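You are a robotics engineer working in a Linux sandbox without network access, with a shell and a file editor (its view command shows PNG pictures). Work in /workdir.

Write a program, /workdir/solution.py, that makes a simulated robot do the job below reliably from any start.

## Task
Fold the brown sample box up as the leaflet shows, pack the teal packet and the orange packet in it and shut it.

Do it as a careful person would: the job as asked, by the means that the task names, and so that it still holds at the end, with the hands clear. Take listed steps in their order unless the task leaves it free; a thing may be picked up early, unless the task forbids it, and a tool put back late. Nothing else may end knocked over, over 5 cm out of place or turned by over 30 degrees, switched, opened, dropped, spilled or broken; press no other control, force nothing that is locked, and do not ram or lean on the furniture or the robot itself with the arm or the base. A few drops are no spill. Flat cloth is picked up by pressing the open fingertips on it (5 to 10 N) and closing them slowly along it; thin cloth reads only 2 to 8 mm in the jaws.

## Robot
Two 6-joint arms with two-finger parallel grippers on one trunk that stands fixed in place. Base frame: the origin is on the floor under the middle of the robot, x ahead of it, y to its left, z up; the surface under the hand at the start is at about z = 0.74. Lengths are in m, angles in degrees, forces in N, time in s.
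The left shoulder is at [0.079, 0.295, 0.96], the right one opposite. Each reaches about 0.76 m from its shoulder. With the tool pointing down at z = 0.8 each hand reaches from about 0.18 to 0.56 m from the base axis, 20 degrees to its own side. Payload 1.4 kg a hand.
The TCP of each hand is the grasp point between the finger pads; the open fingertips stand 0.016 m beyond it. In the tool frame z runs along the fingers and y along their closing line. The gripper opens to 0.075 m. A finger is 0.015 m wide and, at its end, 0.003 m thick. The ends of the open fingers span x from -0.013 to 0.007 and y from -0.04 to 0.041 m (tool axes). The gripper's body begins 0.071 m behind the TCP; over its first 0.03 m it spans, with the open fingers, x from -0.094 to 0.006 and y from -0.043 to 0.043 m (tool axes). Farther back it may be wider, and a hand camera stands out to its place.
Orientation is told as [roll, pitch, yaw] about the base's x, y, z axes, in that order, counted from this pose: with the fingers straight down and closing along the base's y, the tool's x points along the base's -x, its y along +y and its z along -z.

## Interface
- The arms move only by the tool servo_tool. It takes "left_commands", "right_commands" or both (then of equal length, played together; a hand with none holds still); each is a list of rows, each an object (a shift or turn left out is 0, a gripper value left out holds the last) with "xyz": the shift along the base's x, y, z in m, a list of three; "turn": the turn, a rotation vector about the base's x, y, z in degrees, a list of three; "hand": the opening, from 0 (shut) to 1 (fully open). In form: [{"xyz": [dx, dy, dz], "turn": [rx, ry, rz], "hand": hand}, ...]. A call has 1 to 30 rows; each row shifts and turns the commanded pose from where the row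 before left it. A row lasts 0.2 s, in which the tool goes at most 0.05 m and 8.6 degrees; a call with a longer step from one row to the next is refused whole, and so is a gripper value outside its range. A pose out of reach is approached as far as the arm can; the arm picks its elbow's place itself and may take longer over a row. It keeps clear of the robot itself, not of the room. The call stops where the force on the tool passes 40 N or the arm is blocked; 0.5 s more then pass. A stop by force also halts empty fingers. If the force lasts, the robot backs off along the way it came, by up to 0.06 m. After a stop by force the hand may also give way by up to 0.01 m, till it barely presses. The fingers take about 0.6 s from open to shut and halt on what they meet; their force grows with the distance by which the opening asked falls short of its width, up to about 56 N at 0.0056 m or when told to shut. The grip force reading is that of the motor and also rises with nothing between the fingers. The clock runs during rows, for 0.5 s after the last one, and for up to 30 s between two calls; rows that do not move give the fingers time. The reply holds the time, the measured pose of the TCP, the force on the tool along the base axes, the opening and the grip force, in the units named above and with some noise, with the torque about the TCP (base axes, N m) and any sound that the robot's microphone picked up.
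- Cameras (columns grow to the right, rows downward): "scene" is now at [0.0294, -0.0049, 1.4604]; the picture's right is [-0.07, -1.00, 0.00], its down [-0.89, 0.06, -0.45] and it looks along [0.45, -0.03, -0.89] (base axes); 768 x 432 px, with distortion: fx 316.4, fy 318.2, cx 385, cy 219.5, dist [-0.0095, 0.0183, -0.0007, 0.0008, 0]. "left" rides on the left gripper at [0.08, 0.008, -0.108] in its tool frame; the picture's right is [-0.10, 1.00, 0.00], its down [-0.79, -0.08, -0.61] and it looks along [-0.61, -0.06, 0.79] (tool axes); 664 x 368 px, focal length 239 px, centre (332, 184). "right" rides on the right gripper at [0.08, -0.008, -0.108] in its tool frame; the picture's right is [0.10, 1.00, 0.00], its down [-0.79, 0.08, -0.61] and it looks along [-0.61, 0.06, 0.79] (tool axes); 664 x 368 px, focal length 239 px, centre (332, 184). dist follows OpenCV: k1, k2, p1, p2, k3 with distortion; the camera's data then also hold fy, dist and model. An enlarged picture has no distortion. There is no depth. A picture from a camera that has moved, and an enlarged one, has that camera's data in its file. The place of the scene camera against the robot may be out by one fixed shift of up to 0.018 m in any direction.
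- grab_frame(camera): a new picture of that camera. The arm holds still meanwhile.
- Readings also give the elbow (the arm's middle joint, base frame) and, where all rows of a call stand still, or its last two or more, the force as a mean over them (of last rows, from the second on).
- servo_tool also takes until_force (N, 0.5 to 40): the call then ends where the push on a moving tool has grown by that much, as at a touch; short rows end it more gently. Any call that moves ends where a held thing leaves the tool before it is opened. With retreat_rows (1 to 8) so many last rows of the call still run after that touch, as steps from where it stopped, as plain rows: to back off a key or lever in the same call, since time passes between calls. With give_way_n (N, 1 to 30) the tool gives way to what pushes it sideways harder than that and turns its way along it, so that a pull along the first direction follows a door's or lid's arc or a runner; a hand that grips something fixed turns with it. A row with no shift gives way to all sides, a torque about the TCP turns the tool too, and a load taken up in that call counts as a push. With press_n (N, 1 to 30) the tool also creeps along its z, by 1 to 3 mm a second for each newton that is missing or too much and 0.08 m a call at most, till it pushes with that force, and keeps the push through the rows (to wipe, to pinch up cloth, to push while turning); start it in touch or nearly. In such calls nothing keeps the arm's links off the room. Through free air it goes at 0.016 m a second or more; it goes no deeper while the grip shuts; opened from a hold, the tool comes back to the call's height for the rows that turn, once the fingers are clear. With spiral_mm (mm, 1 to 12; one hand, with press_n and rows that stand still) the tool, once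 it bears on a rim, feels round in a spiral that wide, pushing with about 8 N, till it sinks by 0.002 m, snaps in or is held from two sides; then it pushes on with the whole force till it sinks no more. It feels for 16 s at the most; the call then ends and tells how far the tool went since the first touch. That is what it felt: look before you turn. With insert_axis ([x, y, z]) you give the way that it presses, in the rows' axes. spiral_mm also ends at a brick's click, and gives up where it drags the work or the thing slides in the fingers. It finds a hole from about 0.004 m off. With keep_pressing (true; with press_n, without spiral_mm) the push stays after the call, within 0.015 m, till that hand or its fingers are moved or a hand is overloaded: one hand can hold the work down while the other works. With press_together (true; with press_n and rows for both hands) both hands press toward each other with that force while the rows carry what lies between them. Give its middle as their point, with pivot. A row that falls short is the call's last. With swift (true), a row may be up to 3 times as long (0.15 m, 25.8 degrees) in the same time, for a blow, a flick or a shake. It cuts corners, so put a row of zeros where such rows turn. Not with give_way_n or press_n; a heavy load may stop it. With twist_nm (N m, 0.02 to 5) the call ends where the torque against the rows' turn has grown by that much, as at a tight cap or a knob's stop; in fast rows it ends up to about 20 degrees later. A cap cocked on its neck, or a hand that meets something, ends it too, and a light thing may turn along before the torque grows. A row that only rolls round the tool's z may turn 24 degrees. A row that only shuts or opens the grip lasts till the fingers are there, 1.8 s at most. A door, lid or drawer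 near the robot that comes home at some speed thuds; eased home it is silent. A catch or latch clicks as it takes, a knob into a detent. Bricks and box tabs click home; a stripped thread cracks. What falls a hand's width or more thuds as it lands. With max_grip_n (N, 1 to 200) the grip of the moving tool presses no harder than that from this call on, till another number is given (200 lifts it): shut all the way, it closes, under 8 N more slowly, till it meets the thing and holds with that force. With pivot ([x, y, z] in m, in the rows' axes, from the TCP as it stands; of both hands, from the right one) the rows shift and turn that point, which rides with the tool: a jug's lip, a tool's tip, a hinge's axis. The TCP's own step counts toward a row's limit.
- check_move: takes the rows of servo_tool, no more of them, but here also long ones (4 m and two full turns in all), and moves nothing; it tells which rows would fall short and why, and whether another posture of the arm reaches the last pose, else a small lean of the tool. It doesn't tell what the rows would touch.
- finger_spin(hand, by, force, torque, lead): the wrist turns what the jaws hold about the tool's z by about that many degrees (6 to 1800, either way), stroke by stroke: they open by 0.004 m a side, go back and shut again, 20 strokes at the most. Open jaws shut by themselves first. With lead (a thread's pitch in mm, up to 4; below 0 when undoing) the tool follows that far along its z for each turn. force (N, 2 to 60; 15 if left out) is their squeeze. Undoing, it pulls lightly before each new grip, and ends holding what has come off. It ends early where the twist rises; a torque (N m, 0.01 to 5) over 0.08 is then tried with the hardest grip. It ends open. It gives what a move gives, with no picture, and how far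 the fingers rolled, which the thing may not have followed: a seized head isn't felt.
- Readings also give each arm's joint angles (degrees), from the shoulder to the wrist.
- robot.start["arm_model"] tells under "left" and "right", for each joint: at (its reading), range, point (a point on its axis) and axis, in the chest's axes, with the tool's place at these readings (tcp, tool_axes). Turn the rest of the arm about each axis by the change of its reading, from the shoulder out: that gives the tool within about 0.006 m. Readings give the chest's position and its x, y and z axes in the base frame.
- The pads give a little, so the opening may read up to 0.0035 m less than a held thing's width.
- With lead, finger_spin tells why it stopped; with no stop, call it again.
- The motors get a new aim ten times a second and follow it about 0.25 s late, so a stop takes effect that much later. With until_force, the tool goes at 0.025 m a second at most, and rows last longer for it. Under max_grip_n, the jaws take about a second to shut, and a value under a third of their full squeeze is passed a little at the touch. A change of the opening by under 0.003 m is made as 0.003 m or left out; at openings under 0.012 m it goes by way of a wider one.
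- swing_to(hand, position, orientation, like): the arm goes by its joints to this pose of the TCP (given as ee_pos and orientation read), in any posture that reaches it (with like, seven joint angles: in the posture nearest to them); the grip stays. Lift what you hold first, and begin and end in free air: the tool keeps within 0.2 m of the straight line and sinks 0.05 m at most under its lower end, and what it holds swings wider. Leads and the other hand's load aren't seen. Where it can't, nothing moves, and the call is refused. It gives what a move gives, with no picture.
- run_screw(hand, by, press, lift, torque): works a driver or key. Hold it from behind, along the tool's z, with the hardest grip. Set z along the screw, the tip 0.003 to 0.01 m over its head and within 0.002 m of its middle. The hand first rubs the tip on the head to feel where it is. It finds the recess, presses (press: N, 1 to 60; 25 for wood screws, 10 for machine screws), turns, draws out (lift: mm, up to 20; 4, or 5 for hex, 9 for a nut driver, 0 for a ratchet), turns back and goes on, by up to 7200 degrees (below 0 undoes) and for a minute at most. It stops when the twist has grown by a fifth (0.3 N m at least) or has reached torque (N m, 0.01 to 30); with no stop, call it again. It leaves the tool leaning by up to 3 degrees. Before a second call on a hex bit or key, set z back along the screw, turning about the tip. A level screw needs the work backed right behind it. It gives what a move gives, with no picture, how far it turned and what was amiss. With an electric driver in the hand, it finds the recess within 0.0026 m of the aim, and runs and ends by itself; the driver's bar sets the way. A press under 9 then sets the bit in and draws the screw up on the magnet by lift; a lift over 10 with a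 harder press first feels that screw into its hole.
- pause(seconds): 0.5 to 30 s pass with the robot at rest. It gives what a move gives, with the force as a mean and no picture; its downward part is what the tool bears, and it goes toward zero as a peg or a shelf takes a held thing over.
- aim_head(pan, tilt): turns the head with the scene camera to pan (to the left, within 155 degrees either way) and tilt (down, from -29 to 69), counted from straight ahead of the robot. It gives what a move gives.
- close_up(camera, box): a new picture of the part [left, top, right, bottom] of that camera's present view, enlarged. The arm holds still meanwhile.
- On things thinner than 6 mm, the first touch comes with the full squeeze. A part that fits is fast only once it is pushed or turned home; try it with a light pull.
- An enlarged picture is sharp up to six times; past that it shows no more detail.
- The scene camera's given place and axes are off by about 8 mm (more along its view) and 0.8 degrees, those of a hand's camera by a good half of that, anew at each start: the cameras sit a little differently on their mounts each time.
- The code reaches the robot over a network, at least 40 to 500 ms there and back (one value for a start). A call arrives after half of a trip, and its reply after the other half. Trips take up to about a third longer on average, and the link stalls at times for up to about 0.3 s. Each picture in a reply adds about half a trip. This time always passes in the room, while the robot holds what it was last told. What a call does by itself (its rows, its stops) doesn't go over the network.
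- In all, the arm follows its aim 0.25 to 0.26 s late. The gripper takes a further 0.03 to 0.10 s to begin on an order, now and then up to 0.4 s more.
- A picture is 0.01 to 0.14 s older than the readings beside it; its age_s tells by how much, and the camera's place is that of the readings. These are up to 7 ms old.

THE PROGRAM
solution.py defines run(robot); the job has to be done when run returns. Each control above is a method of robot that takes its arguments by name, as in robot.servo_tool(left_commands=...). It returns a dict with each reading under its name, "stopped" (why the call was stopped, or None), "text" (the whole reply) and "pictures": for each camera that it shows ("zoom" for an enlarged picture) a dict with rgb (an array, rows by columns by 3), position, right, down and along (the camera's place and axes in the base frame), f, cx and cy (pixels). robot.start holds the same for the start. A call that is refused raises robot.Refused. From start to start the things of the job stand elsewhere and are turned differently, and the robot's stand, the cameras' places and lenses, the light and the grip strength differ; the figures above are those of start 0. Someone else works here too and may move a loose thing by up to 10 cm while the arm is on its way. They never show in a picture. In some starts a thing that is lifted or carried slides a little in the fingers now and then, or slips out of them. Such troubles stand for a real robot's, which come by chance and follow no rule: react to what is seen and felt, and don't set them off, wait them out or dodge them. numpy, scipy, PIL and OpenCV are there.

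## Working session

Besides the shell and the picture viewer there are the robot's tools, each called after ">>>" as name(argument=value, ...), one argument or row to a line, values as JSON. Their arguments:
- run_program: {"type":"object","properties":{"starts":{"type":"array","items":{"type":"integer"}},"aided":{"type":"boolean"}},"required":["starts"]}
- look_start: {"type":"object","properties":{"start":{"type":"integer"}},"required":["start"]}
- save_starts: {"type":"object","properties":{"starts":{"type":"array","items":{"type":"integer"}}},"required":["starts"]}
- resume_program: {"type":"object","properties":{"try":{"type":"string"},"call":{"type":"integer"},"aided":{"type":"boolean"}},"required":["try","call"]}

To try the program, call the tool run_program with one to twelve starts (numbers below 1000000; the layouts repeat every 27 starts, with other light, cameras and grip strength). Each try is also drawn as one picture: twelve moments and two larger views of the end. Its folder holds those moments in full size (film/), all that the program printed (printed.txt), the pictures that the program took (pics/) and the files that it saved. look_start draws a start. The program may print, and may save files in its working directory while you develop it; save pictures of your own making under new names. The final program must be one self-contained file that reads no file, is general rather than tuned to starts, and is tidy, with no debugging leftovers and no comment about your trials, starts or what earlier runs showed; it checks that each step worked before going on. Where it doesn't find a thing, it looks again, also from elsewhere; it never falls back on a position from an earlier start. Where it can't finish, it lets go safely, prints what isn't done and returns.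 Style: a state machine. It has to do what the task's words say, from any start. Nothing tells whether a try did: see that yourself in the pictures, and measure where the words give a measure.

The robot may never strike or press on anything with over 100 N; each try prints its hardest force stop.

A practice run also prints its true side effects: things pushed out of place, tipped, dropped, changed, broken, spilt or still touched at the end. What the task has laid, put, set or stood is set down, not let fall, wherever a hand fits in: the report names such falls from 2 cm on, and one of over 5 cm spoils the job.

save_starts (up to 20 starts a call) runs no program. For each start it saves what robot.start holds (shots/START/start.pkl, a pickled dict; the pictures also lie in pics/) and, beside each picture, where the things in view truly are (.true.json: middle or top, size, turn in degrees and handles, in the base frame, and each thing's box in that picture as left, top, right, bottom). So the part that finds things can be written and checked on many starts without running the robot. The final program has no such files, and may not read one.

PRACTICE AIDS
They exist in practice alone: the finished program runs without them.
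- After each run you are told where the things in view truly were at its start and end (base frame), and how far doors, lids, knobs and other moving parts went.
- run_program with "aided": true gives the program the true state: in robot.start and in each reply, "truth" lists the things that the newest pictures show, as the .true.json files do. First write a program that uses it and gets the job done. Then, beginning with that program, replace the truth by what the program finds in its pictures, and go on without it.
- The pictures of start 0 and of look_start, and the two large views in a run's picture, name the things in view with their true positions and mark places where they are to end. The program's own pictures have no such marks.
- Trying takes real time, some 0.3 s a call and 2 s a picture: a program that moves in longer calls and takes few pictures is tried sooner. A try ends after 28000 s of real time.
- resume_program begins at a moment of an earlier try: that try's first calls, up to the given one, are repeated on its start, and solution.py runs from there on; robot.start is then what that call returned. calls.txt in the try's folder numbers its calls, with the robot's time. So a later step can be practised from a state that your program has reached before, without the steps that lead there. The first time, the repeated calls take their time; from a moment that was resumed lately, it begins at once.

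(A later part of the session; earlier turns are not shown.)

```bash
cd /workdir; cat src/d_vision.py src/e_find.py
```

```text
# ---------------------------------------------------------------- seeing

def edge_marks(spacing=7 * MM):
    """Points along the blank's edges: panel, place, direction, outward normal, hinge or -1."""
    marks = []

    def add(index, a, b, inside, hinge=-1, skip=()):
        length = np.linalg.norm(b - a)
        along = (b - a) / length
        out = np.cross(along, UP)
        out *= np.sign(out @ ((a + b) / 2 - inside))
        count = int(round(length / spacing))
        for k in range(count):
            p = a + (b - a) * (k + 0.5) / count
            if not any(child.covers((p + out * MM)[None])[0] for child in skip):
                marks.append((index, p, along, out, hinge))

    for index, (name, panel) in enumerate(PANELS.items()):
        children = [p for p in PANELS.values() if p.parent == name]
        middle = panel.outline.mean(0)
        for a, b in zip(panel.outline, panel.outline[1:]):
            if name != "base":
                add(index, a, b, middle, skip=children)
        if name != "base":
            add(index, panel.outline[-1], panel.outline[0], middle, index)
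    for slot in SLOTS:
        for a, b in ((slot[0], slot[1]), (slot[2], slot[3])):
            add(0, a, b, (a + b) - slot.mean(0))
    return [np.array(column) for column in zip(*marks)]


MARK_PANEL, MARK_PLACE, MARK_ALONG, MARK_OUT, MARK_HINGE = edge_marks()
MARK_PARENT = np.array([NAMES.index(PANELS[NAMES[i]].parent or "base") for i in MARK_PANEL])
MOVED_BY = np.array([[NAMES[i] in carried_by(name) for name in HINGES] for i in MARK_PANEL])
CHANCE = 0.17
DRIFT = np.array([0.4, 0.5, 0.8, 0.5, 0.45, 0.55])


def step(x, at, width):
    return 0.5 + 0.5 * np.tanh((x - at) / width)


def tints(rgb, blur=0.8):
    """Log brightness, red over green and green over blue."""
    logs = np.log(cv2.GaussianBlur(np.float32(rgb), (0, 0), blur) + 4.0)
    return np.dstack([logs.mean(2), logs[..., 0] - logs[..., 1], logs[..., 1] - logs[..., 2]])


def grey_of(tint, guess):
    """The tint that grey things have in a picture, or the guess where it shows too few of them."""
    pixels = tint[::4, ::4].reshape(-1, 3)
    pixels = pixels[(pixels[:, 0] > np.percentile(pixels[:, 0], 90) - 0.9) & (pixels[:, 0] < 5.45), 1:]
    grey = np.array(guess)
    for reach in (0.22, 0.16, 0.12):
        near = pixels[np.linalg.norm(pixels - grey, axis=1) < reach]
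        if len(near) < 0.08 * len(pixels):
            return np.array(guess)
        grey = np.median(near, axis=0)
    return grey


class View:
    """A picture with its camera, whose axes are the picture's right, down and along."""

    def __init__(self, picture, grey=(0.0, 0.05)):
        self.rgb = np.asarray(picture["rgb"])
        given = np.column_stack([picture["right"], picture["down"], picture["along"]])
        self.place(Pose(picture["position"], Rotation.from_matrix(given).as_matrix()))
        self.f = np.array([picture["f"], picture.get("fy", picture["f"])], float)
        self.middle = np.array([picture["cx"], picture["cy"]], float) - 0.5
        self.size = np.array(self.rgb.shape[1::-1])
        if "dist" in picture:
            K = np.array([[self.f[0], 0, self.middle[0]], [0, self.f[1], self.middle[1]], [0, 0, 1]])
            self.rgb = cv2.undistort(self.rgb, K, np.array(picture["dist"], float))
        tint = tints(self.rgb)
        self.grey = grey_of(tint, grey)
        self.tint = tint - np.float32([0, *self.grey])
        red, yellow = cv2.GaussianBlur(self.tint[..., 1:], (0, 0), 0.8).transpose(2, 0, 1)
        self.card = np.float32(step(yellow, 0.2, 0.07) * step(red, 0.06, 0.05) * (1 - step(red, 0.6, 0.08)))
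        self.layers = np.dstack([self.tint, self.card])
        self.screen = np.full(self.card.shape, 9.0, np.float32)
        self.play = np.zeros((6, 6))

    def place(self, camera):
        self.camera, self.position, self.R = camera, camera.p, camera.R

    def sway(self, drift):
        """Move the camera from its place by the play that it has with this drift of its arm's joints."""
        motion = self.play @ drift
        self.position, self.R = self.camera.p + motion[:3], twist(motion[3:]) @ self.camera.R

    def hide_behind(self, bodies):
        """Note what these convex bodies, each a set of points, cover."""
        seen = [self.project(body) for body in bodies]
        seen = [(pixels[depth > 0.01], depth[depth > 0.01].min()) for pixels, depth in seen if (depth > 0.01).sum() > 3]
        for pixels, depth in sorted(seen, key=lambda pair: -pair[1]):
            cv2.fillConvexPoly(self.screen, cv2.convexHull(np.int32(pixels)), float(depth))
        self.screen = cv2.erode(self.screen, np.ones((7, 7)))

    def project(self, points):
        local = (np.atleast_2d(points) - self.position) @ self.R
        depth = np.maximum(local[:, 2], 1e-3)
        return self.middle + self.f * local[:, :2] / depth[:, None], local[:, 2]

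    def rays(self, pixels):
        pixels = np.atleast_2d(pixels)
        return np.column_stack([(pixels - self.middle) / self.f, np.ones(len(pixels))]) @ self.R.T

    def onto(self, pixels, height):
        rays = self.rays(pixels)
        return self.position + rays * ((height - self.position[2]) / rays[:, 2])[:, None]

    def shows(self, pixels, rim=3):
        return ((pixels > rim) & (pixels < self.size - 1 - rim)).all(-1)

    def read(self, layer, pixels):
        flat = np.float32(np.clip(pixels, -9e3, 9e3)).reshape(len(pixels), -1, 2)
        values = cv2.remap(layer, flat[..., 0], flat[..., 1], cv2.INTER_LINEAR, borderMode=cv2.BORDER_REPLICATE)
        return values.reshape(pixels.shape[:-1] + layer.shape[2:])


def first_hits(frames, eye, rays, skip=None, rim=0.0):
    """How far along each ray (1 = its full length) it first meets a panel."""
    nearest = np.full(len(rays), np.inf)
    for index, name in enumerate(NAMES):
        frame = frames[name]
        start, way = (eye - frame.p) @ frame.R, rays @ frame.R
        reach = -start[2] / np.where(np.abs(way[:, 2]) < 1e-9, 1e-9, way[:, 2])
        hit = (reach > 0) & PANELS[name].covers(start + way * reach[:, None], rim)
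        if skip is not None:
            hit &= (skip != index).all(0)
        nearest = np.where(hit, np.minimum(nearest, reach), nearest)
    return nearest


class Outline:
    """The edges of a carton that a view should show, with how each should look."""

    def __init__(self, carton, view, wanted=None):
        frames = carton.frames
        R = np.array([frames[n].R for n in NAMES])[MARK_PANEL]
        shift = np.array([frames[n].p for n in NAMES])[MARK_PANEL]
        place = np.einsum("nij,nj->ni", R, MARK_PLACE) + shift
        bend = np.array([0.0] + [carton.angles[n] for n in HINGES])[MARK_PANEL]
        crease = MARK_HINGE >= 0
        pixels, depth = view.project(place)
        keep = view.shows(pixels) & (depth > 0.03) & (depth < view.read(view.screen, pixels))
        keep &= ~crease | (bend > 25)
        if wanted is not None:
            keep &= wanted
        ids = np.flatnonzero(keep)
        skip = np.array([MARK_PANEL[ids], np.where(crease[ids], MARK_PARENT[ids], -1)])
        lifted = place[ids] - view.position
        ids = ids[first_hits(frames, view.position, lifted, skip, 1.2 * MM) > 1 - 2.5 * MM / depth[ids]]

        R, place, pixels, crease = R[ids], place[ids], pixels[ids], crease[ids]
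        along, out = np.einsum("nij,nj->ni", R, MARK_ALONG[ids]), np.einsum("nij,nj->ni", R, MARK_OUT[ids])
        sight = view.position - place
        face = R[:, :, 2] * np.sign((R[:, :, 2] * sight).sum(1))[:, None]
        tangent = view.project(place + along * MM)[0] - pixels
        scale = view.f[0] * MM / depth[ids]
        self.length = np.linalg.norm(tangent, axis=1)
        tangent /= self.length[:, None] + 1e-9
        normal = tangent[:, ::-1] * [1, -1]

        def across(offset):
            return ((view.project(place + offset)[0] - pixels) * normal).sum(1)

        normal *= np.where(across(out * MM) < 0, -1, 1)[:, None]
        near, far = across(face * HALF), across(-face * HALF)
        beyond = view.rays(pixels + normal * (np.maximum(4 * scale, 3))[:, None])
        self.free = np.isinf(first_hits(frames, view.position, beyond, rim=MM))
        self.inner = np.where(crease & self.free, 1.5 * scale, near)
        self.outer = np.where(crease, self.inner, np.maximum(near, far))
        self.weight = np.where(crease & ~self.free, 0.4, 1.0) * np.minimum(self.length / scale * 1.5, 1)
        self.ids, self.place, self.pixels, self.depth = ids, place, pixels, depth[ids]
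        self.tangent, self.normal, self.scale = tangent, normal, scale

    def likeness(self, view, offsets):
        """How much (0 to 1) the picture looks like each edge, when shifted across itself by the offsets."""
        def strip(shift):
            across = (offsets[None] + shift[:, None])[..., None, None] * self.normal[:, None, None]
            sideways = np.array([-1.0, -0.5, 0.0, 0.5, 1.0])[:, None] * (self.tangent * np.minimum(
                2.5 * self.length, 6)[:, None])[:, None, None]
            return view.read(view.layers, self.pixels[:, None, None] + across + sideways).mean(2)

        def contrast(a, b):
            change = np.linalg.norm((a - b)[..., :3] * [1, 1.5, 1.5], axis=-1)
            return change ** 2 / (change ** 2 + 0.2 ** 2)

        inside, outside = strip(self.inner - 3), strip(self.outer + 3)
        edge = (contrast(strip(self.inner - 1), strip(self.inner + 1))
                + contrast(strip(self.outer - 1), strip(self.outer + 1))) / 2
        card = np.maximum(inside[..., 3], 0.15)
        return card * np.where(self.free[:, None], (0.15 + 0.85 * edge) * (1 - 0.85 * outside[..., 3]),
                               edge * (0.5 + 0.5 * outside[..., 3]))

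    def pull(self, view, reach):
        """For each edge the shift (pixels) to its likeliest place within about reach, and the trust in it."""
        count = int(np.ceil(2.5 * reach / 0.75))
        offsets = np.arange(-count, count + 1) * 0.75
        like = self.likeness(view, offsets)
        shown = view.shows(self.pixels[:, None] + offsets[None, :, None] * self.normal[:, None])
        odds = like ** 3 * shown * np.exp(-0.5 * (offsets / reach) ** 2)
        total = odds.sum(1) + 1e-9
        shift = odds @ offsets / total
        spread = odds @ offsets ** 2 / total - shift ** 2
        return shift, self.weight * total / (total + 0.1) * reach ** 2 / (reach ** 2 + spread)

    def slopes(self, view):
        """Pixels across each edge per metre that its point moves in the room."""
        local = (self.place - view.position) @ view.R
        g = self.normal * view.f / self.depth[:, None]
        return np.column_stack([g, -(g * local[:, :2]).sum(1) / self.depth]) @ view.R.T


def agreement(carton, views, names=NAMES, slack=1.5):
    """The mean likeness of the edges that should show, and their number."""
    wanted = np.isin(MARK_PANEL, [NAMES.index(n) for n in names])
    total = count = 0.0
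    for view in views:
        outline = Outline(carton, view, wanted)
        if len(outline.ids):
            like = outline.likeness(view, np.linspace(-slack, slack, 1 + 2 * int(np.ceil(slack)))).max(1)
            total += like @ outline.weight
            count += outline.weight.sum()
    return total / (count + 1e-6), count


def evidence(carton, views, **options):
    """How much more the carton's edges look like edges than they would by chance."""
    match, count = agreement(carton, views, **options)
    return (match - CHANCE) * count


class Fit:
    """A carton whose edges are fitted to views, coarsely first, with the drift of each view's arm.

    doubt gives the standard error of the first guess: "shift" (m) and "turn" (degrees) along the
    room's axes, degrees under a crease's name, and "drift" as a share of the usual one.
    """

    def __init__(self, first, views, doubt, reaches=(8, 6, 4, 3, 2, 1.5, 1.5)):
        sigma = np.concatenate([np.broadcast_to(doubt.get("shift", 0.0), 3),
                                np.radians(np.broadcast_to(doubt.get("turn", 0.0), 3)),
                                np.radians([doubt.get(n, 0.0) for n in HINGES]),
                                np.tile(DRIFT * doubt.get("drift", 0.0), len(views))]) + 1e-7
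        own, state = 6 + len(HINGES), np.zeros(len(sigma))
        self.carton, self.views, self.drifts = first, views, np.zeros((len(views), 6))
        for reach in reaches:
            H, g = np.diag(sigma ** -2.0), -state / sigma ** 2
            for k, view in enumerate(self.swayed()):
                outline = Outline(self.carton, view)
                if len(outline.ids):
                    shift, trust = outline.pull(view, reach)
                    J, used = self.slopes(outline, view), np.r_[:own, own + 6 * k:own + 6 * k + 6]
                    weight = trust / (2.0 + 0.3 * reach ** 2)
                    H[np.ix_(used, used)] += J.T @ (J * weight[:, None])
                    g[used] += J.T @ (shift * weight)
            state = state + np.linalg.solve(H, g)
            self.carton = Carton(Pose(first.pose.p + state[:3], twist(state[3:6]) @ first.pose.R),
                                 {n: first.angles[n] + np.degrees(a) for n, a in zip(HINGES, state[6:])})
            self.drifts = state[own:].reshape(-1, 6)
        self.covariance = np.linalg.inv(H)
        self.match, self.count = agreement(self.carton, self.swayed())
        self.evidence = (self.match - CHANCE) * self.count

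    def swayed(self):
        for view, drift in zip(self.views, self.drifts):
            view.sway(drift)
        return self.views

    def slopes(self, outline, view):
        """Pixels across each edge for a change of the carton's pose, of each crease and of the camera's drift."""
        slope = outline.slopes(view)
        creases = [(np.cross(axis, outline.place - pivot) * slope).sum(1) for pivot, axis in map(self.carton.hinge, HINGES)]
        return np.hstack([slope, np.cross(outline.place - self.carton.pose.p, slope),
                          np.transpose(creases) * MOVED_BY[outline.ids],
                          -np.hstack([slope, np.cross(outline.place - view.position, slope)]) @ view.play])


# ---------------------------------------------------------------- finding things

CELL = 4 * MM
MAP_X, MAP_Y = np.arange(0.0, 1.1, CELL), np.arange(-0.6, 0.7, CELL)
MAP = np.dstack([*np.meshgrid(MAP_X, MAP_Y, indexing="ij"), np.full((len(MAP_X), len(MAP_Y)), TABLE)])
PACKET = np.array([48, 75, 18]) * MM
PACKET_CORNERS = np.array(list(itertools.product((-0.5, 0.5), repeat=3))) * PACKET
PACKET_DOTS = np.array(list(itertools.product(*(steps(-h, h, 10 * MM) for h in PACKET / 2))))
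COLOURS = ("teal", "orange")


def from_above(view, layer):
    """A layer of the view drawn on the map of the table's plane, and where the view shows that plane."""
    pixels = view.project(MAP.reshape(-1, 3))[0].reshape(*MAP.shape[:2], 2)
    return view.read(layer, pixels), view.shows(pixels) & (view.read(view.screen, pixels) > 5)


def brown_places(carton, view, turns, reach=2.0):
    """For each of these turns of the carton, how well and where within reach it covers the brown of the view best."""
    card, shown = from_above(view, view.card)
    margin, found = 90, []
    padded = cv2.copyMakeBorder(np.float32((card - 0.5) * shown), *[margin] * 4, cv2.BORDER_CONSTANT)
    near = np.linalg.norm((MAP - carton.pose.p)[..., :2], axis=2) < reach
    for angle in turns:
        turned = carton.moved(Pose.about(carton.pose.p, UP, angle))
        shape = np.zeros((2 * margin + 1,) * 2, np.float32)
        for name in NAMES:
            shadow = view.onto(view.project(turned.corners([name]))[0], TABLE) - carton.pose.p
            cv2.fillPoly(shape, [np.int32(np.round(shadow[:, 1::-1] / CELL + margin))], 1.0)
        match = cv2.matchTemplate(padded, 2 * shape - cv2.dilate(shape, np.ones((11, 11))), cv2.TM_CCORR)
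        cell = np.unravel_index(np.where(near, match, -np.inf).argmax(), match.shape)
        found.append((match[cell], turned.moved(Pose((MAP[cell] - carton.pose.p) * [1, 1, 0]))))
    return [place for _, place in sorted(found, key=lambda pair: -pair[0])]


def brown_guesses(carton, view):
    """Where in the whole view the carton may lie, one guess for each way round."""
    places = brown_places(carton, view, range(0, 360, 4))
    return [places[0], next(place for place in places if place.pose.apart(places[0].pose)[1] > 90)]


def scanned(carton, views, name, doubt):
    """The carton with this crease at the angle that the views bear out best.

    The narrow top of the front wall is taken to be bent as much as the inner wall.
    """
    names = [name] if name == "front" and "inner" in doubt else carried_by(name)

    def bent(angle):
        return carton.bent(dict.fromkeys(["top", name] if name == "inner" else [name], angle))

    def rate(angle):
        shown = evidence(bent(angle), views, names=names, slack=2.5)
        return shown - min(0.7 * ((angle - carton.angles[name]) / doubt[name]) ** 2, 3.0)

    return bent(max(range(-8, 117, 3), key=rate))


def measured(expected, views, doubt):
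    """The best fit of a carton that is expected so; the first view is that of the scene camera."""
    doubt = {"shift": (0.015, 0.015, 0), "turn": (0, 0, 6), "drift": 1.0, **doubt}
    creases = [name for name in HINGES if doubt.get(name, 0) > 4]

    def fit_from(guess):
        fit = Fit(Fit(guess, views[:1], doubt, (14, 9, 6, 4)).carton, views, doubt, (10, 7, 4, 3))
        guess = Carton(fit.carton.pose, expected.angles)
        for name in creases:
            guess = scanned(guess, views, name, doubt)
        return Fit(guess, views, {**doubt, **dict.fromkeys(creases, 4)}, (7, 5, 3, 2, 1.5, 1.5))

    fits = [fit_from(expected)]
    guess = brown_places(fits[0].carton, views[0], range(-32, 33, 4), 0.14)[0]
    if np.dot(guess.pose.apart(fits[0].carton.pose), [100, 0.1]) > 1:
        fits.append(fit_from(guess))
    return max(fits, key=lambda fit: fit.evidence)


def table_corner(view, carton):
    """The x of the table's front edge and the y of its right edge, from where its light top ends."""
    light = from_above(view, view.tint[..., 0])[0]
    middle = carton.at(0, 0)

    def edge(strip, places, low, high):
        rise = np.percentile(strip[4:] - strip[:-4], 60, axis=1)
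        rise = np.where((places[2:-2] > low) & (places[2:-2] < high), np.maximum(rise, 0), 0)
        near = np.abs(np.arange(len(rise)) - rise.argmax()) < 5
        return np.average(places[2:-2][near], weights=rise[near] ** 2 + 1e-9)

    right = edge(light[(MAP_X > 0.32) & (MAP_X < 0.5)].T, MAP_Y, middle[1] - 0.45, middle[1])
    front = edge(light[:, (MAP_Y > right) & (MAP_Y < 0.3)], MAP_X, 0.1, middle[0])
    return front, right


def other_things(view, corner, known):
    """Points on all that stands on the table besides the known bodies, taken as half as tall as it looks long."""
    tint, shown = from_above(view, view.tint)
    light = np.uint8(np.clip(tint[..., 0] * 45, 0, 255))
    odd = np.abs(np.float32(light) - cv2.medianBlur(light, 31)) > 0.33 * 45
    odd |= np.linalg.norm(tint[..., 1:], axis=2) > 0.3
    covered = np.zeros(odd.shape, np.uint8)
    for body in known:
        flat = view.onto(view.project(body)[0], TABLE)
        cv2.fillConvexPoly(covered, cv2.convexHull(np.int32((flat - MAP[0, 0])[:, 1::-1] / CELL)), 1)
    odd &= shown & (cv2.dilate(covered, np.ones((9, 9))) == 0)
    odd &= (MAP[..., 0] > corner[0] + 0.03) & (MAP[..., 1] > corner[1] + 0.02)
    odd = cv2.morphologyEx(np.uint8(odd), cv2.MORPH_CLOSE, np.ones((9, 9)))
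    points = [np.zeros((0, 3))]
    for contour in cv2.findContours(odd, cv2.RETR_EXTERNAL, cv2.CHAIN_APPROX_NONE)[0]:
        rim = MAP[contour[::3, 0, 1], contour[::3, 0, 0]]
        if cv2.contourArea(contour) > 20:
            away = np.linalg.norm((rim - view.position)[:, :2], axis=1)
            height = np.clip(np.ptp(rim[:, 0]) * (view.position[2] - TABLE) / away.min() / 2, 0.04, 0.35)
            points += [rim[away < away.min() + 0.15] + z * UP for z in steps(0.01, height, 0.025)]
    points = np.vstack(points)
    return points[points[:, 0] < 0.9]


def packet_mask(view, colour, glare=0):
    """Where the view shows that colour, which glare (0 to 2) makes paler."""
    red, yellow = view.tint[..., 1], view.tint[..., 2]
    if colour == "teal":
        mask = (red < -0.4 + 0.11 * glare) & (np.abs(yellow) < 0.2 + 0.05 * glare)
    else:
        mask = (red > 0.47 - 0.07 * glare) & (yellow > 0.4 - 0.17 * glare)
    return cv2.medianBlur(np.uint8(mask & (view.screen > 5)), 3)


def boxed_at(view, colour, carton):
    """The middle, on the carton's base, of what shows of a packet between its walls, or None."""
    pixels = np.argwhere(packet_mask(view, colour))[:, ::-1]
    top = view.onto(pixels, TABLE + 2 * HALF + PACKET[2])
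    local = carton.pose.inverse()(top)
    inside = (np.abs(local[:, :2]) < [68 * MM, 58 * MM]).all(1)
    sight = view.position - top[inside]
    area = (view.project(top[inside])[1] ** 3 / sight[:, 2]).sum() / view.f.prod()
    return local[inside].mean(0) if area > 0.4 * PACKET[0] * PACKET[1] else None


def rims_of(view, colour):
    """The outlines of the patches that are partly of that colour, allowing for more or less glare on the rest."""
    masks = [cv2.morphologyEx(packet_mask(view, colour, glare), cv2.MORPH_CLOSE, np.ones((5, 5))) for glare in range(3)]
    for mask in masks:
        for contour in cv2.findContours(mask, cv2.RETR_EXTERNAL, cv2.CHAIN_APPROX_NONE)[0]:
            x, y, width, height = cv2.boundingRect(contour)
            if len(contour) > 30 and masks[0][y:y + height, x:x + width].mean() > 0.12:
                yield np.float64(contour[:, 0])


def find_packet(view, colour, floor=TABLE):
    """The pose of a packet that lies flat at that height, from the outline of its colour, or None."""
    ways = np.array([toward(a)[:2] for a in range(0, 360, 10)])
    best = (2.0 * MM, None)
    for rim in rims_of(view, colour):
        flat = view.onto(rim, floor + PACKET[2])
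        area = cv2.contourArea(cv2.convexHull(np.float32(flat[:, :2]))) / (PACKET[0] * PACKET[1])
        if not 0.6 < area < 2.2 or not view.shows(rim, 1).all():
            continue
        extent = (rim @ ways.T).max(0) + 0.5
        scale = view.project(flat.mean(0))[1][0] / view.f[0]

        def lying(x):
            return Pose([x[0], x[1], floor + PACKET[2] / 2], turn(UP, x[2]))

        def misfit(x):
            return ((view.project(lying(x)(PACKET_CORNERS))[0] @ ways.T).max(0) - extent) * scale - x[3]

        for yaw in (0, 60, 120):
            fit = least_squares(misfit, [*flat.mean(0)[:2], yaw, 0], x_scale=[MM, MM, 1, MM], loss="soft_l1", f_scale=MM)
            error = np.abs(fit.fun).mean() + max(0.0, abs(fit.x[3]) - 2 * MM - scale) / 2
            if error < best[0]:
                best = (error, lying(fit.x))
    return best[1]
```

```bash
cd /workdir; cat src/f_rig.py src/g_plan.py
```

```text
# ---------------------------------------------------------------- keeping clear

TRUNK = np.array([[x, y, z] for x in (-0.1, 0.145) for y in (-0.36, 0.36) for z in (0.86, 0.9)])
TRUNK_FRONT = 0.165
ROOMY = 0.02
ELBOW_ROOM = 0.012
NOTHING = np.zeros((0, 3))


class Obstacles:
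    """The table, the robot's trunk, a cloud of points on the things and one on the other arm."""

    def __init__(self, corner, points=NOTHING, rival=NOTHING):
        self.corner, self.points, self.rival = corner, points, rival

    def plus(self, *clouds):
        return Obstacles(self.corner, np.vstack([self.points, *clouds]), self.rival)

    def beside(self, arm, postures, opening):
        """With that arm in each of these postures."""
        bodies = [body for joints in postures for body in arm.bodies(joints, opening)]
        return Obstacles(self.corner, self.points, np.vstack([self.rival, *bodies]))

    def above_table(self, points):
        return np.max([points[:, 2] - TABLE, self.corner[0] - points[:, 0], self.corner[1] - points[:, 1]], axis=0)

    def gaps(self, arm, joints, opening):
        """How far the fingers, and the rest of the arm, keep clear."""
        pose, links = arm.pose_of(joints), arm.links(joints)
        skin = hand_skin(pose, opening)
        fixed = np.minimum(self.above_table(skin), skin[:, 0] - TRUNK_FRONT)
        count = 2 * len(FINGER_SKIN)
        beyond = np.minimum(self.above_table(links), (links - TRUNK[-1])[:, ::2].max(1)) - LINK_RADII
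        found = [(fixed[:count].min(), min(fixed[count:].min(), beyond.min()))]
        for points, room in ((self.points, 0.0), (self.rival, ELBOW_ROOM)):
            fingers, body = hand_gaps(pose, opening, points)
            found.append((fingers - room, min(body, (cdist(points, links) - LINK_RADII).min(initial=1.0)) - room))
        return np.min(found, axis=0)

    def gap(self, arm, joints, opening):
        return min(self.gaps(arm, joints, opening))


def route(arm, goal, obstacles, opening):
    """A path of joints from where the arm is to the goal that keeps clear of the obstacles."""
    ends = [(arm.pose_of(q), obstacles.gap(arm, q, opening)) for q in (arm.wanted, goal)]
    rng = np.random.default_rng(0)

    def clear(joints, care):
        pose = arm.pose_of(joints)
        needed = min(care * ROOMY, *(gap - 2 * MM + care * 0.15 * max(0.0, pose.apart(end)[0] - 0.01) for end, gap in ends))
        return obstacles.gap(arm, joints, opening) > needed

    def above(pose, joints, daring):
        lifted = arm.joints_for(pose.back(rng.uniform(0, 0.08)) + UP * rng.uniform(0, 0.14)
                                + rng.normal(0, 0.08 * daring, 3))
        if spare(lifted) < 2:
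            lifted = joints - [0, rng.uniform(4, 25), 0, 0, 0, 0]
        return bounded(lifted + rng.normal(0, 8 * daring, 6))

    found = []
    for attempt in range(1500):
        stations = [arm.wanted, goal]
        if attempt:
            stations[1:1] = [above(pose, q, min(1.0, attempt / 200)) for (pose, _), q in zip(ends, stations)]
        if attempt > 30 and attempt % 2:
            stations.insert(2, bounded((stations[1] + stations[2]) / 2 + rng.normal([0, -20, 0, 0, 0, 0], 15)))
        path = np.vstack([steps(a, b, 1.5)[1:] for a, b in zip(stations, stations[1:])])
        if all(clear(q, np.interp(attempt, [400, 1200], [1.0, 0.4])) for q in rng.permutation(path)):
            found.append(path)
        if found and (not attempt or attempt > 400 or len(found) == 3):
            break
    if not found:
        raise Trouble(f"no free way for the {arm.name} arm")
    return min(found, key=len)


# ---------------------------------------------------------------- driving the robot

STILL = {"xyz": [0, 0, 0], "turn": [0, 0, 0]}


class Rig:
    """The robot with its two arms and three cameras, in true coordinates."""

    def __init__(self, robot):
        self.robot = robot
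        self.left, self.right = self.arms = Arm("left", robot.start), Arm("right", robot.start)
        self.head_mount = Pose()
        self.greys = {}
        self.clicks = 0

    def other(self, arm):
        return self.left if arm is self.right else self.right

    def call(self, name, **arguments):
        try:
            reply = getattr(self.robot, name)(**arguments)
        except self.robot.Refused as refusal:
            raise Trouble(f"{name} was refused: {refusal}") from None
        if "left_ee_pos" in reply:
            for arm in self.arms:
                arm.take(reply)
        self.clicks += sum(line.count("click") for line in reply["text"].splitlines() if line.startswith("heard"))
        return reply

    def play(self, rows, **options):
        """Run each arm's rows together."""
        patience = 10
        while any(rows.values()):
            count = min(30, max(map(len, rows.values())))
            reply = self.call("servo_tool", **options,
                              **{arm.name + "_commands": (own + [STILL] * count)[:count] for arm, own in rows.items()})
            if reply["stopped"]:
                rows = self.after_stop(rows, reply["stopped"], patience)
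            elif "out of reach" in reply["text"]:
                rows = self.after_shortfall(rows, reply["text"], patience)
            else:
                rows = {arm: own[count:] for arm, own in rows.items()}
                continue
            patience -= 1

    def after_stop(self, rows, why, patience):
        """The rows that go on, if all that happened is that card which was only being pushed left the fingers."""
        left = re.search(r"row (\d+) \((\w+) hand\): the held thing left", why)
        if left and patience and not getattr(self, left[2]).holds:
            return {arm: arm.rows_back(rows.get(arm, [])[int(left[1]) - 1:]) for arm in self.arms}
        for arm in self.arms:
            if arm in rows:
                arm.forget_aim()
            else:
                self.call("servo_tool", **{arm.name + "_commands": arm.rows_back([])})
        raise Trouble(f"a move was cut short ({why})")

    def after_shortfall(self, rows, text, patience):
        """The rows that go on, if a row was only just out of reach."""
        shorts = re.findall(r"(left|right) hand out of reach.*?row (\d+).*?short by ([\d.]+) m and ([\d.]+) degrees", text)
        done = min((int(row) for _, row, _, _ in shorts), default=30)
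        rows, slight = {arm: own[done:] for arm, own in rows.items()}, bool(shorts and patience)
        for name, _, distance, angle in shorts:
            arm = getattr(self, name)
            arm.fall_short(rows.get(arm, []), float(distance), float(angle))
            slight &= float(distance) < 0.012 and float(angle) < 6
        if slight:
            return rows
        for arm, rest in rows.items():
            arm.aim, arm.wanted = arm.aim_before(rest), arm.joints
        raise Trouble("a move led out of reach")

    def drive(self, paths, pace=1.0, openings=None):
        """Lead each arm along its path of joints, all ending together; pace 1 is about 0.15 m a second."""
        paths = {arm: np.vstack([arm.wanted, path]) for arm, path in paths.items()}
        lengths = {}
        for arm, path in paths.items():
            poses = [arm.pose_of(q) for q in path]
            strides = np.array([a.apart(b) for a, b in zip(poses, poses[1:])]) / [0.03, 6.0]
            strides = np.maximum(strides.max(1), np.abs(np.diff(path, axis=0)).max(1) / 7)
            lengths[arm] = np.cumsum([0, *(strides + 1e-6)])
        count = math.ceil(max(length[-1] for length in lengths.values()) / pace)
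        rows = {}
        for arm, path in paths.items():
            marks = np.linspace(0, lengths[arm][-1], count + 1)[1:]
            stations = np.column_stack([np.interp(marks, lengths[arm], joint) for joint in path.T])
            rows[arm] = [row for q in stations for row in arm.rows_to(q)]
            if openings and openings.get(arm, arm.opening) != arm.opening:
                widths = steps(arm.opening, openings[arm], 6 * MM)
                for row, width in zip(np.linspace(0, len(rows[arm]) - 1, len(widths)).astype(int), widths):
                    rows[arm][row]["hand"] = width / WIDE
                arm.opening = openings[arm]
        self.play(rows)

    def follow(self, arm, poses, pace=0.5):
        """Lead the tool in straight lines through the poses."""
        self.drive({arm: arm.path_through(poses)}, pace)

    def together(self, keys, pace=0.25):
        """Lead each tool straight to its pose and opening."""
        self.drive({arm: arm.path_through([pose]) for arm, (pose, _) in keys.items()}, pace,
                   {arm: opening for arm, (_, opening) in keys.items()})

    def settle(self, arm, within=1.0 * MM):
        """Take out what the arm, in free air, has fallen short of its goal."""
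        for tolerance in [within] * 4 + [within + 2 * MM] * 4:
            distance, angle = arm.pose.apart(arm.goal)
            if distance < tolerance and angle < 700 * tolerance:
                break
            arm.learn_lag()
            self.play({arm: arm.rows_to(arm.wanted)})

    def insist(self, arm, poses, ways=np.eye(3), most=0.03, within=2.5 * MM):
        """Get through the poses against what resists in these directions, aiming at most so far beyond them."""
        lead, ways = np.zeros(3), np.array(ways)
        for pose in poses:
            for _ in range(4):
                self.drive({arm: arm.path_through([pose + lead], most + 0.015)}, 0.3)
                short, before = ways @ (pose.p - arm.pose.p) @ ways, lead
                lead = capped(lead + capped(1.2 * short, 0.012), most)
                if np.linalg.norm(short) < within or np.linalg.norm(lead - before) < 2 * MM:
                    break

    def grip(self, arm, opening, **options):
        arm.opening, arm.holds = opening, False
        self.play({arm: [{**STILL, "hand": opening / WIDE}, STILL]}, **options)

    def hold(self, arm, force, width, tolerance):
        """Shut the fingers; tells whether they now hold something of that width."""
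        self.grip(arm, 0.0, max_grip_n=force)
        arm.holds = abs(arm.width - width) < tolerance
        return arm.holds

    def squeeze(self, arm, opening, force):
        """Close the fingers on something that gives, till they have come to rest."""
        self.grip(arm, opening, max_grip_n=force)
        for _ in range(6):
            before = arm.width
            self.wait(1)
            if before - arm.width < 0.3 * MM:
                break

    def wait(self, seconds):
        for part in np.diff(steps(0, seconds, 30)):
            self.call("pause", seconds=float(part))

    def swing(self, arm, joints):
        """Go by the robot's own joint move, which also sets what the motors are told."""
        pose = arm.chain(joints)[3]
        orientation = Rotation.from_matrix(pose.R @ np.diag([-1.0, 1.0, -1.0])).as_euler("xyz", degrees=True)
        self.call("swing_to", hand=arm.name, position=pose.p.tolist(), orientation=orientation.tolist())
        arm.aim, arm.wanted, arm.way = pose, joints, np.zeros(6)

    def view(self, camera, box=None):
        """A new picture with its camera put in its true place."""
        if box is None:
            picture = self.call("grab_frame", camera=camera)["pictures"][camera]
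        else:
            picture = self.call("close_up", camera=camera, box=[int(v) for v in box])["pictures"]["zoom"]
        view = View(picture, self.greys.get(camera, (0.0, 0.05)))
        self.greys.setdefault(camera, view.grey)
        view.arm = next((arm for arm in self.arms if arm.name == camera), None)
        view.given = view.arm.read.inverse() @ view.camera if view.arm else view.camera
        view.joints = view.arm.joints if view.arm else None
        view.place(self.camera_of(view))
        if view.arm:
            view.play = view.arm.play_of(view.position)
        own = len(FINGER) * 2 + 1
        view.hide_behind([TRUNK] + [body for arm in self.arms
                                    for body in arm.bodies(arm.joints, arm.width)[:own if arm is view.arm else None]])
        return view

    def camera_of(self, view):
        if view.arm is None:
            return view.given @ self.head_mount
        return view.arm.pose_of(view.joints) @ view.given @ view.arm.mount


class Calibration:
    """Finds the errors of the joints' readings and of the cameras' mounts from views of the blank lying still."""

    ARM_DOUBT = [1.0, 2.0, 2.0, 3.0, 3.0, 3.0] + [0.004] * 3 + [0.01] * 3
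    DOUBT = np.array(2 * ARM_DOUBT + [0.009] * 3 + [0.012] * 3 + [0.05, 0.05, 10.0])
    SLACK = np.diag([0.7 * MM] * 3 + [0.003] * 3) ** 2

    def __init__(self, rig, carton):
        self.rig, self.first, self.carton = rig, carton, carton
        self.state = np.zeros(len(self.DOUBT))
        self.sightings = {}
        self.put(self.state)

    def put(self, state):
        values = state * self.DOUBT
        for arm, own in zip(self.rig.arms, (values[:12], values[12:24])):
            arm.errors, arm.mount = own[:6], Pose(own[6:9], twist(own[9:]))
        self.rig.head_mount = Pose(values[24:27], twist(values[27:30]))
        return Pose(self.first.pose.p + [*values[30:32], 0], turn(UP, values[32]) @ self.first.pose.R)

    def misfit(self, state):
        blank, misses = self.put(state), []
        for view, (camera, seen, weight) in self.sightings.items():
            expected = camera @ self.rig.camera_of(view).inverse() @ blank
            miss = weight @ np.concatenate([expected.p - seen.p, cv2.Rodrigues(expected.R @ seen.R.T)[0][:, 0]])
            misses.append(miss / (1 + miss @ miss / 40) ** 0.35)
        return np.concatenate([state, *misses])

    def sight(self, view, reaches):
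        """Fit the blank in one view; tells whether it was found there."""
        view.place(self.rig.camera_of(view))
        fit = max((Fit(self.carton, [view], {"shift": 0.02, "turn": 5}, r) for r in (reaches, (4, 3, 2, 1.5, 1.5))),
                  key=lambda fit: fit.match)
        self.sightings.pop(view, None)
        if fit.match > 0.2 and fit.count > 25:
            weight = np.linalg.cholesky(np.linalg.inv(fit.covariance[:6, :6] + self.SLACK)).T
            self.sightings[view] = view.camera, fit.carton.pose, weight
        return view in self.sightings

    def solve(self):
        self.state = least_squares(self.misfit, self.state, method="lm", xtol=1e-4, ftol=1e-5).x
        self.carton = Carton(self.put(self.state))


# ---------------------------------------------------------------- choosing grips

PINCHED = 3 * MM
AJAR = 34 * MM
RUN_UP = 0.045
HOVER = 12
FEASIBLE = 0.15


class Pinch:
    """The fingers on both faces of a panel, with their tips out (mm) from its crease and along it from its middle.

    They point at the crease but for the lean (degrees); flip tells which way round the hand is.
    """

    def __init__(self, arm, name, out, along, lean, flip):
        panel = PANELS[name]
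        self.arm, self.name, self.choice = arm, name, (out, int(along), int(lean), flip)
        pointing = panel.axis * math.sin(math.radians(lean)) - panel.outward * math.cos(math.radians(lean))
        self.local = tips_at(panel.pivot + (panel.outward * out + panel.axis * along) * MM, axes(pointing, flip * UP))

    def on(self, carton):
        return carton.frames[self.name] @ self.local

    def entry(self, standing, first):
        """The pose for the first carton, shifted so that the panel, as it stands, lies midway between the fingers."""
        pose = self.on(first)
        return pose + pose.R[:, 1] * (pose.R[:, 1] @ (self.on(standing).p - pose.p))

    def sweep(self, standing, plan):
        """The joints by which the arm takes this pinch and leads the carton through the plan."""
        poses = [self.entry(standing, plan[0]).back(RUN_UP)] + [self.on(carton) for carton in through(plan, 25)]
        return [joints for joints in map(self.arm.joints_for, poses) if joints is not None]

    def clear_of(self, carton):
        """The points of the carton that these fingers must not touch."""
        flat = [n for n in carried_by(self.name) if n == self.name or abs(carton.angles[n]) < 12]
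        return carton.dots([n for n in NAMES if n not in flat])


def pinches(arm, name, outs, alongs, leans):
    return [Pinch(arm, name, *choice) for choice in itertools.product(outs, alongs, leans, (1, -1))]


class Stroke:
    """A way for the fingertips over a thing.

    Each key holds their x, y and z (mm) in its frame, their tilt about its x (degrees) and their opening (mm).
    """

    def __init__(self, arm, keys, R):
        self.arm, self.keys, self.R = arm, keys, R

    def on(self, frame):
        return [(frame @ tips_at(np.array([x, y, z]) * MM, turn(ACROSS, tilt) @ self.R), opening * MM)
                for x, y, z, tilt, opening in self.keys]

    def sweep(self, frame):
        return [self.arm.joints_for(pose) for pose, _ in self.on(frame)[::1 + len(self.keys) // 8]]

    def rate(self, frame, obstacles, floor=0.0):
        return ease(self.arm, [(pose, opening, obstacles) for pose, opening in self.on(frame)], floor)


def strokes(arms, keys, leans=(0, -15, 15, -30, 30)):
    """The stroke with the fingers closing along the thing's y, by either hand, either way round and leaning sideways."""
    return [Stroke(arm, keys, turn(ALONG, lean) @ axes(-UP, flip * ALONG))
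            for lean in leans for arm in arms for flip in (1, -1)]


def downward(leans):
    """Tool axes all round that lean so many degrees from straight down."""
    return [turn(toward(way), lean) @ axes(-UP, toward(spin))
            for lean in leans for way in range(0, 360 if lean else 1, 45) for spin in range(0, 360, 45)]


def pins(arms, spots, leans=(0, 15, 28)):
    """The ways down onto one of the spots (mm) with shut fingers, and up again."""
    return [Stroke(arm, [(x, y, z + HOVER, 0, 0), (x, y, z + 30, 0, 0)], R)
            for R in downward(leans) for arm in arms for x, y, z in spots]


def ease(arm, stages, floor=-9.0):
    """How safely (1 or more is ample, 0 is at a limit) the arm passes stages of pose, opening and obstacles.

    The rating is given up once it falls under the floor.
    """
    score, path = 2.0, []
    for pose, _, _ in stages:
        path.append(arm.joints_for(pose))
        score = min(score, spare(path[-1]) / 8)
        if score <= floor:
            return score
    for joints, (_, opening, obstacles) in zip(path, stages):
        fingers, body = obstacles.gaps(arm, joints, opening)
        score = min(score, (fingers - HALF) / 0.004, (body - HALF) / 0.012, arm.trust(joints))
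        if score <= floor:
            break
    return score


def easiest(options, rate, enough=1.2):
    """The first option rated as enough, or else the best one, with its rating."""
    best, top = None, -1.0
    for option in options:
        score = rate(option, top)
        if score > top:
            best, top = option, score
            if top >= enough:
                break
    return best, top


def feasible(rated, purpose):
    """The option, provided that its rating will do."""
    option, score = rated
    if score < FEASIBLE:
        raise Trouble(f"there is no way to {purpose}")
    return option


def best_pinch(options, cartons, obstacles, standing=None, enough=1.2):
    """The easiest pinch that leads the carton through these states, after being taken on the standing one."""
    cartons = through(cartons, 9)
    checked = [*cartons[-1:0:-3], cartons[0]]
    during = [obstacles.plus(options[0].clear_of(carton)) for carton in checked]
    before = standing and obstacles.plus(standing.dots())
    released = cartons[-1].bent({options[0].name: min(cartons[-1].angles[options[0].name], 100)})

    def rate(pinch, floor):
        score = min(2.0, 0.5 + spare(pinch.arm.joints_for(pinch.on(released).back(RUN_UP))) / 8)
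        for carton in checked + cartons:
            score = min(score, spare(pinch.arm.joints_for(pinch.on(carton))) / 8)
            if score <= floor:
                return score
        stages = [(pinch.on(carton), PINCHED, rest) for carton, rest in zip(checked, during)]
        if standing:
            entry = pinch.entry(standing, cartons[0])
            stages += [(entry.back(way), AJAR, before) for way in (0, RUN_UP / 2, RUN_UP)]
        return min(score, ease(pinch.arm, stages, floor))

    return easiest(options, rate, enough)


def best_stroke(options, frame, obstacles, enough=1.2):
    return easiest(options, lambda stroke, floor: stroke.rate(frame, obstacles, floor), enough)


def best_helper(helps, arm, postures, opening, frame, around):
    """The easiest stroke for the other hand while this arm is in these postures."""
    return best_stroke([stroke for stroke in helps if stroke.arm is not arm], frame, around.beside(arm, postures, opening))


def best_team(leads, helps, frame, around, spared=(NOTHING, NOTHING), also=lambda lead: 2.0):
    """The easiest two strokes for the two hands at once, each clear of its own points, and their rating."""
    helpers = {}

    def rate(stroke, floor):
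        score = stroke.rate(frame, around.plus(spared[0]), floor)
        if score > max(floor, 0.0):
            helpers[stroke], room = best_helper(helps, stroke.arm, stroke.sweep(frame), stroke.keys[0][4] * MM,
                                                frame, around.plus(spared[1]))
            score = min(score, room)
        return min(score, also(stroke)) if score > max(floor, 0.0) else score

    lead, score = easiest(leads, rate, 0.9)
    return (lead, helpers.get(lead)), score
```

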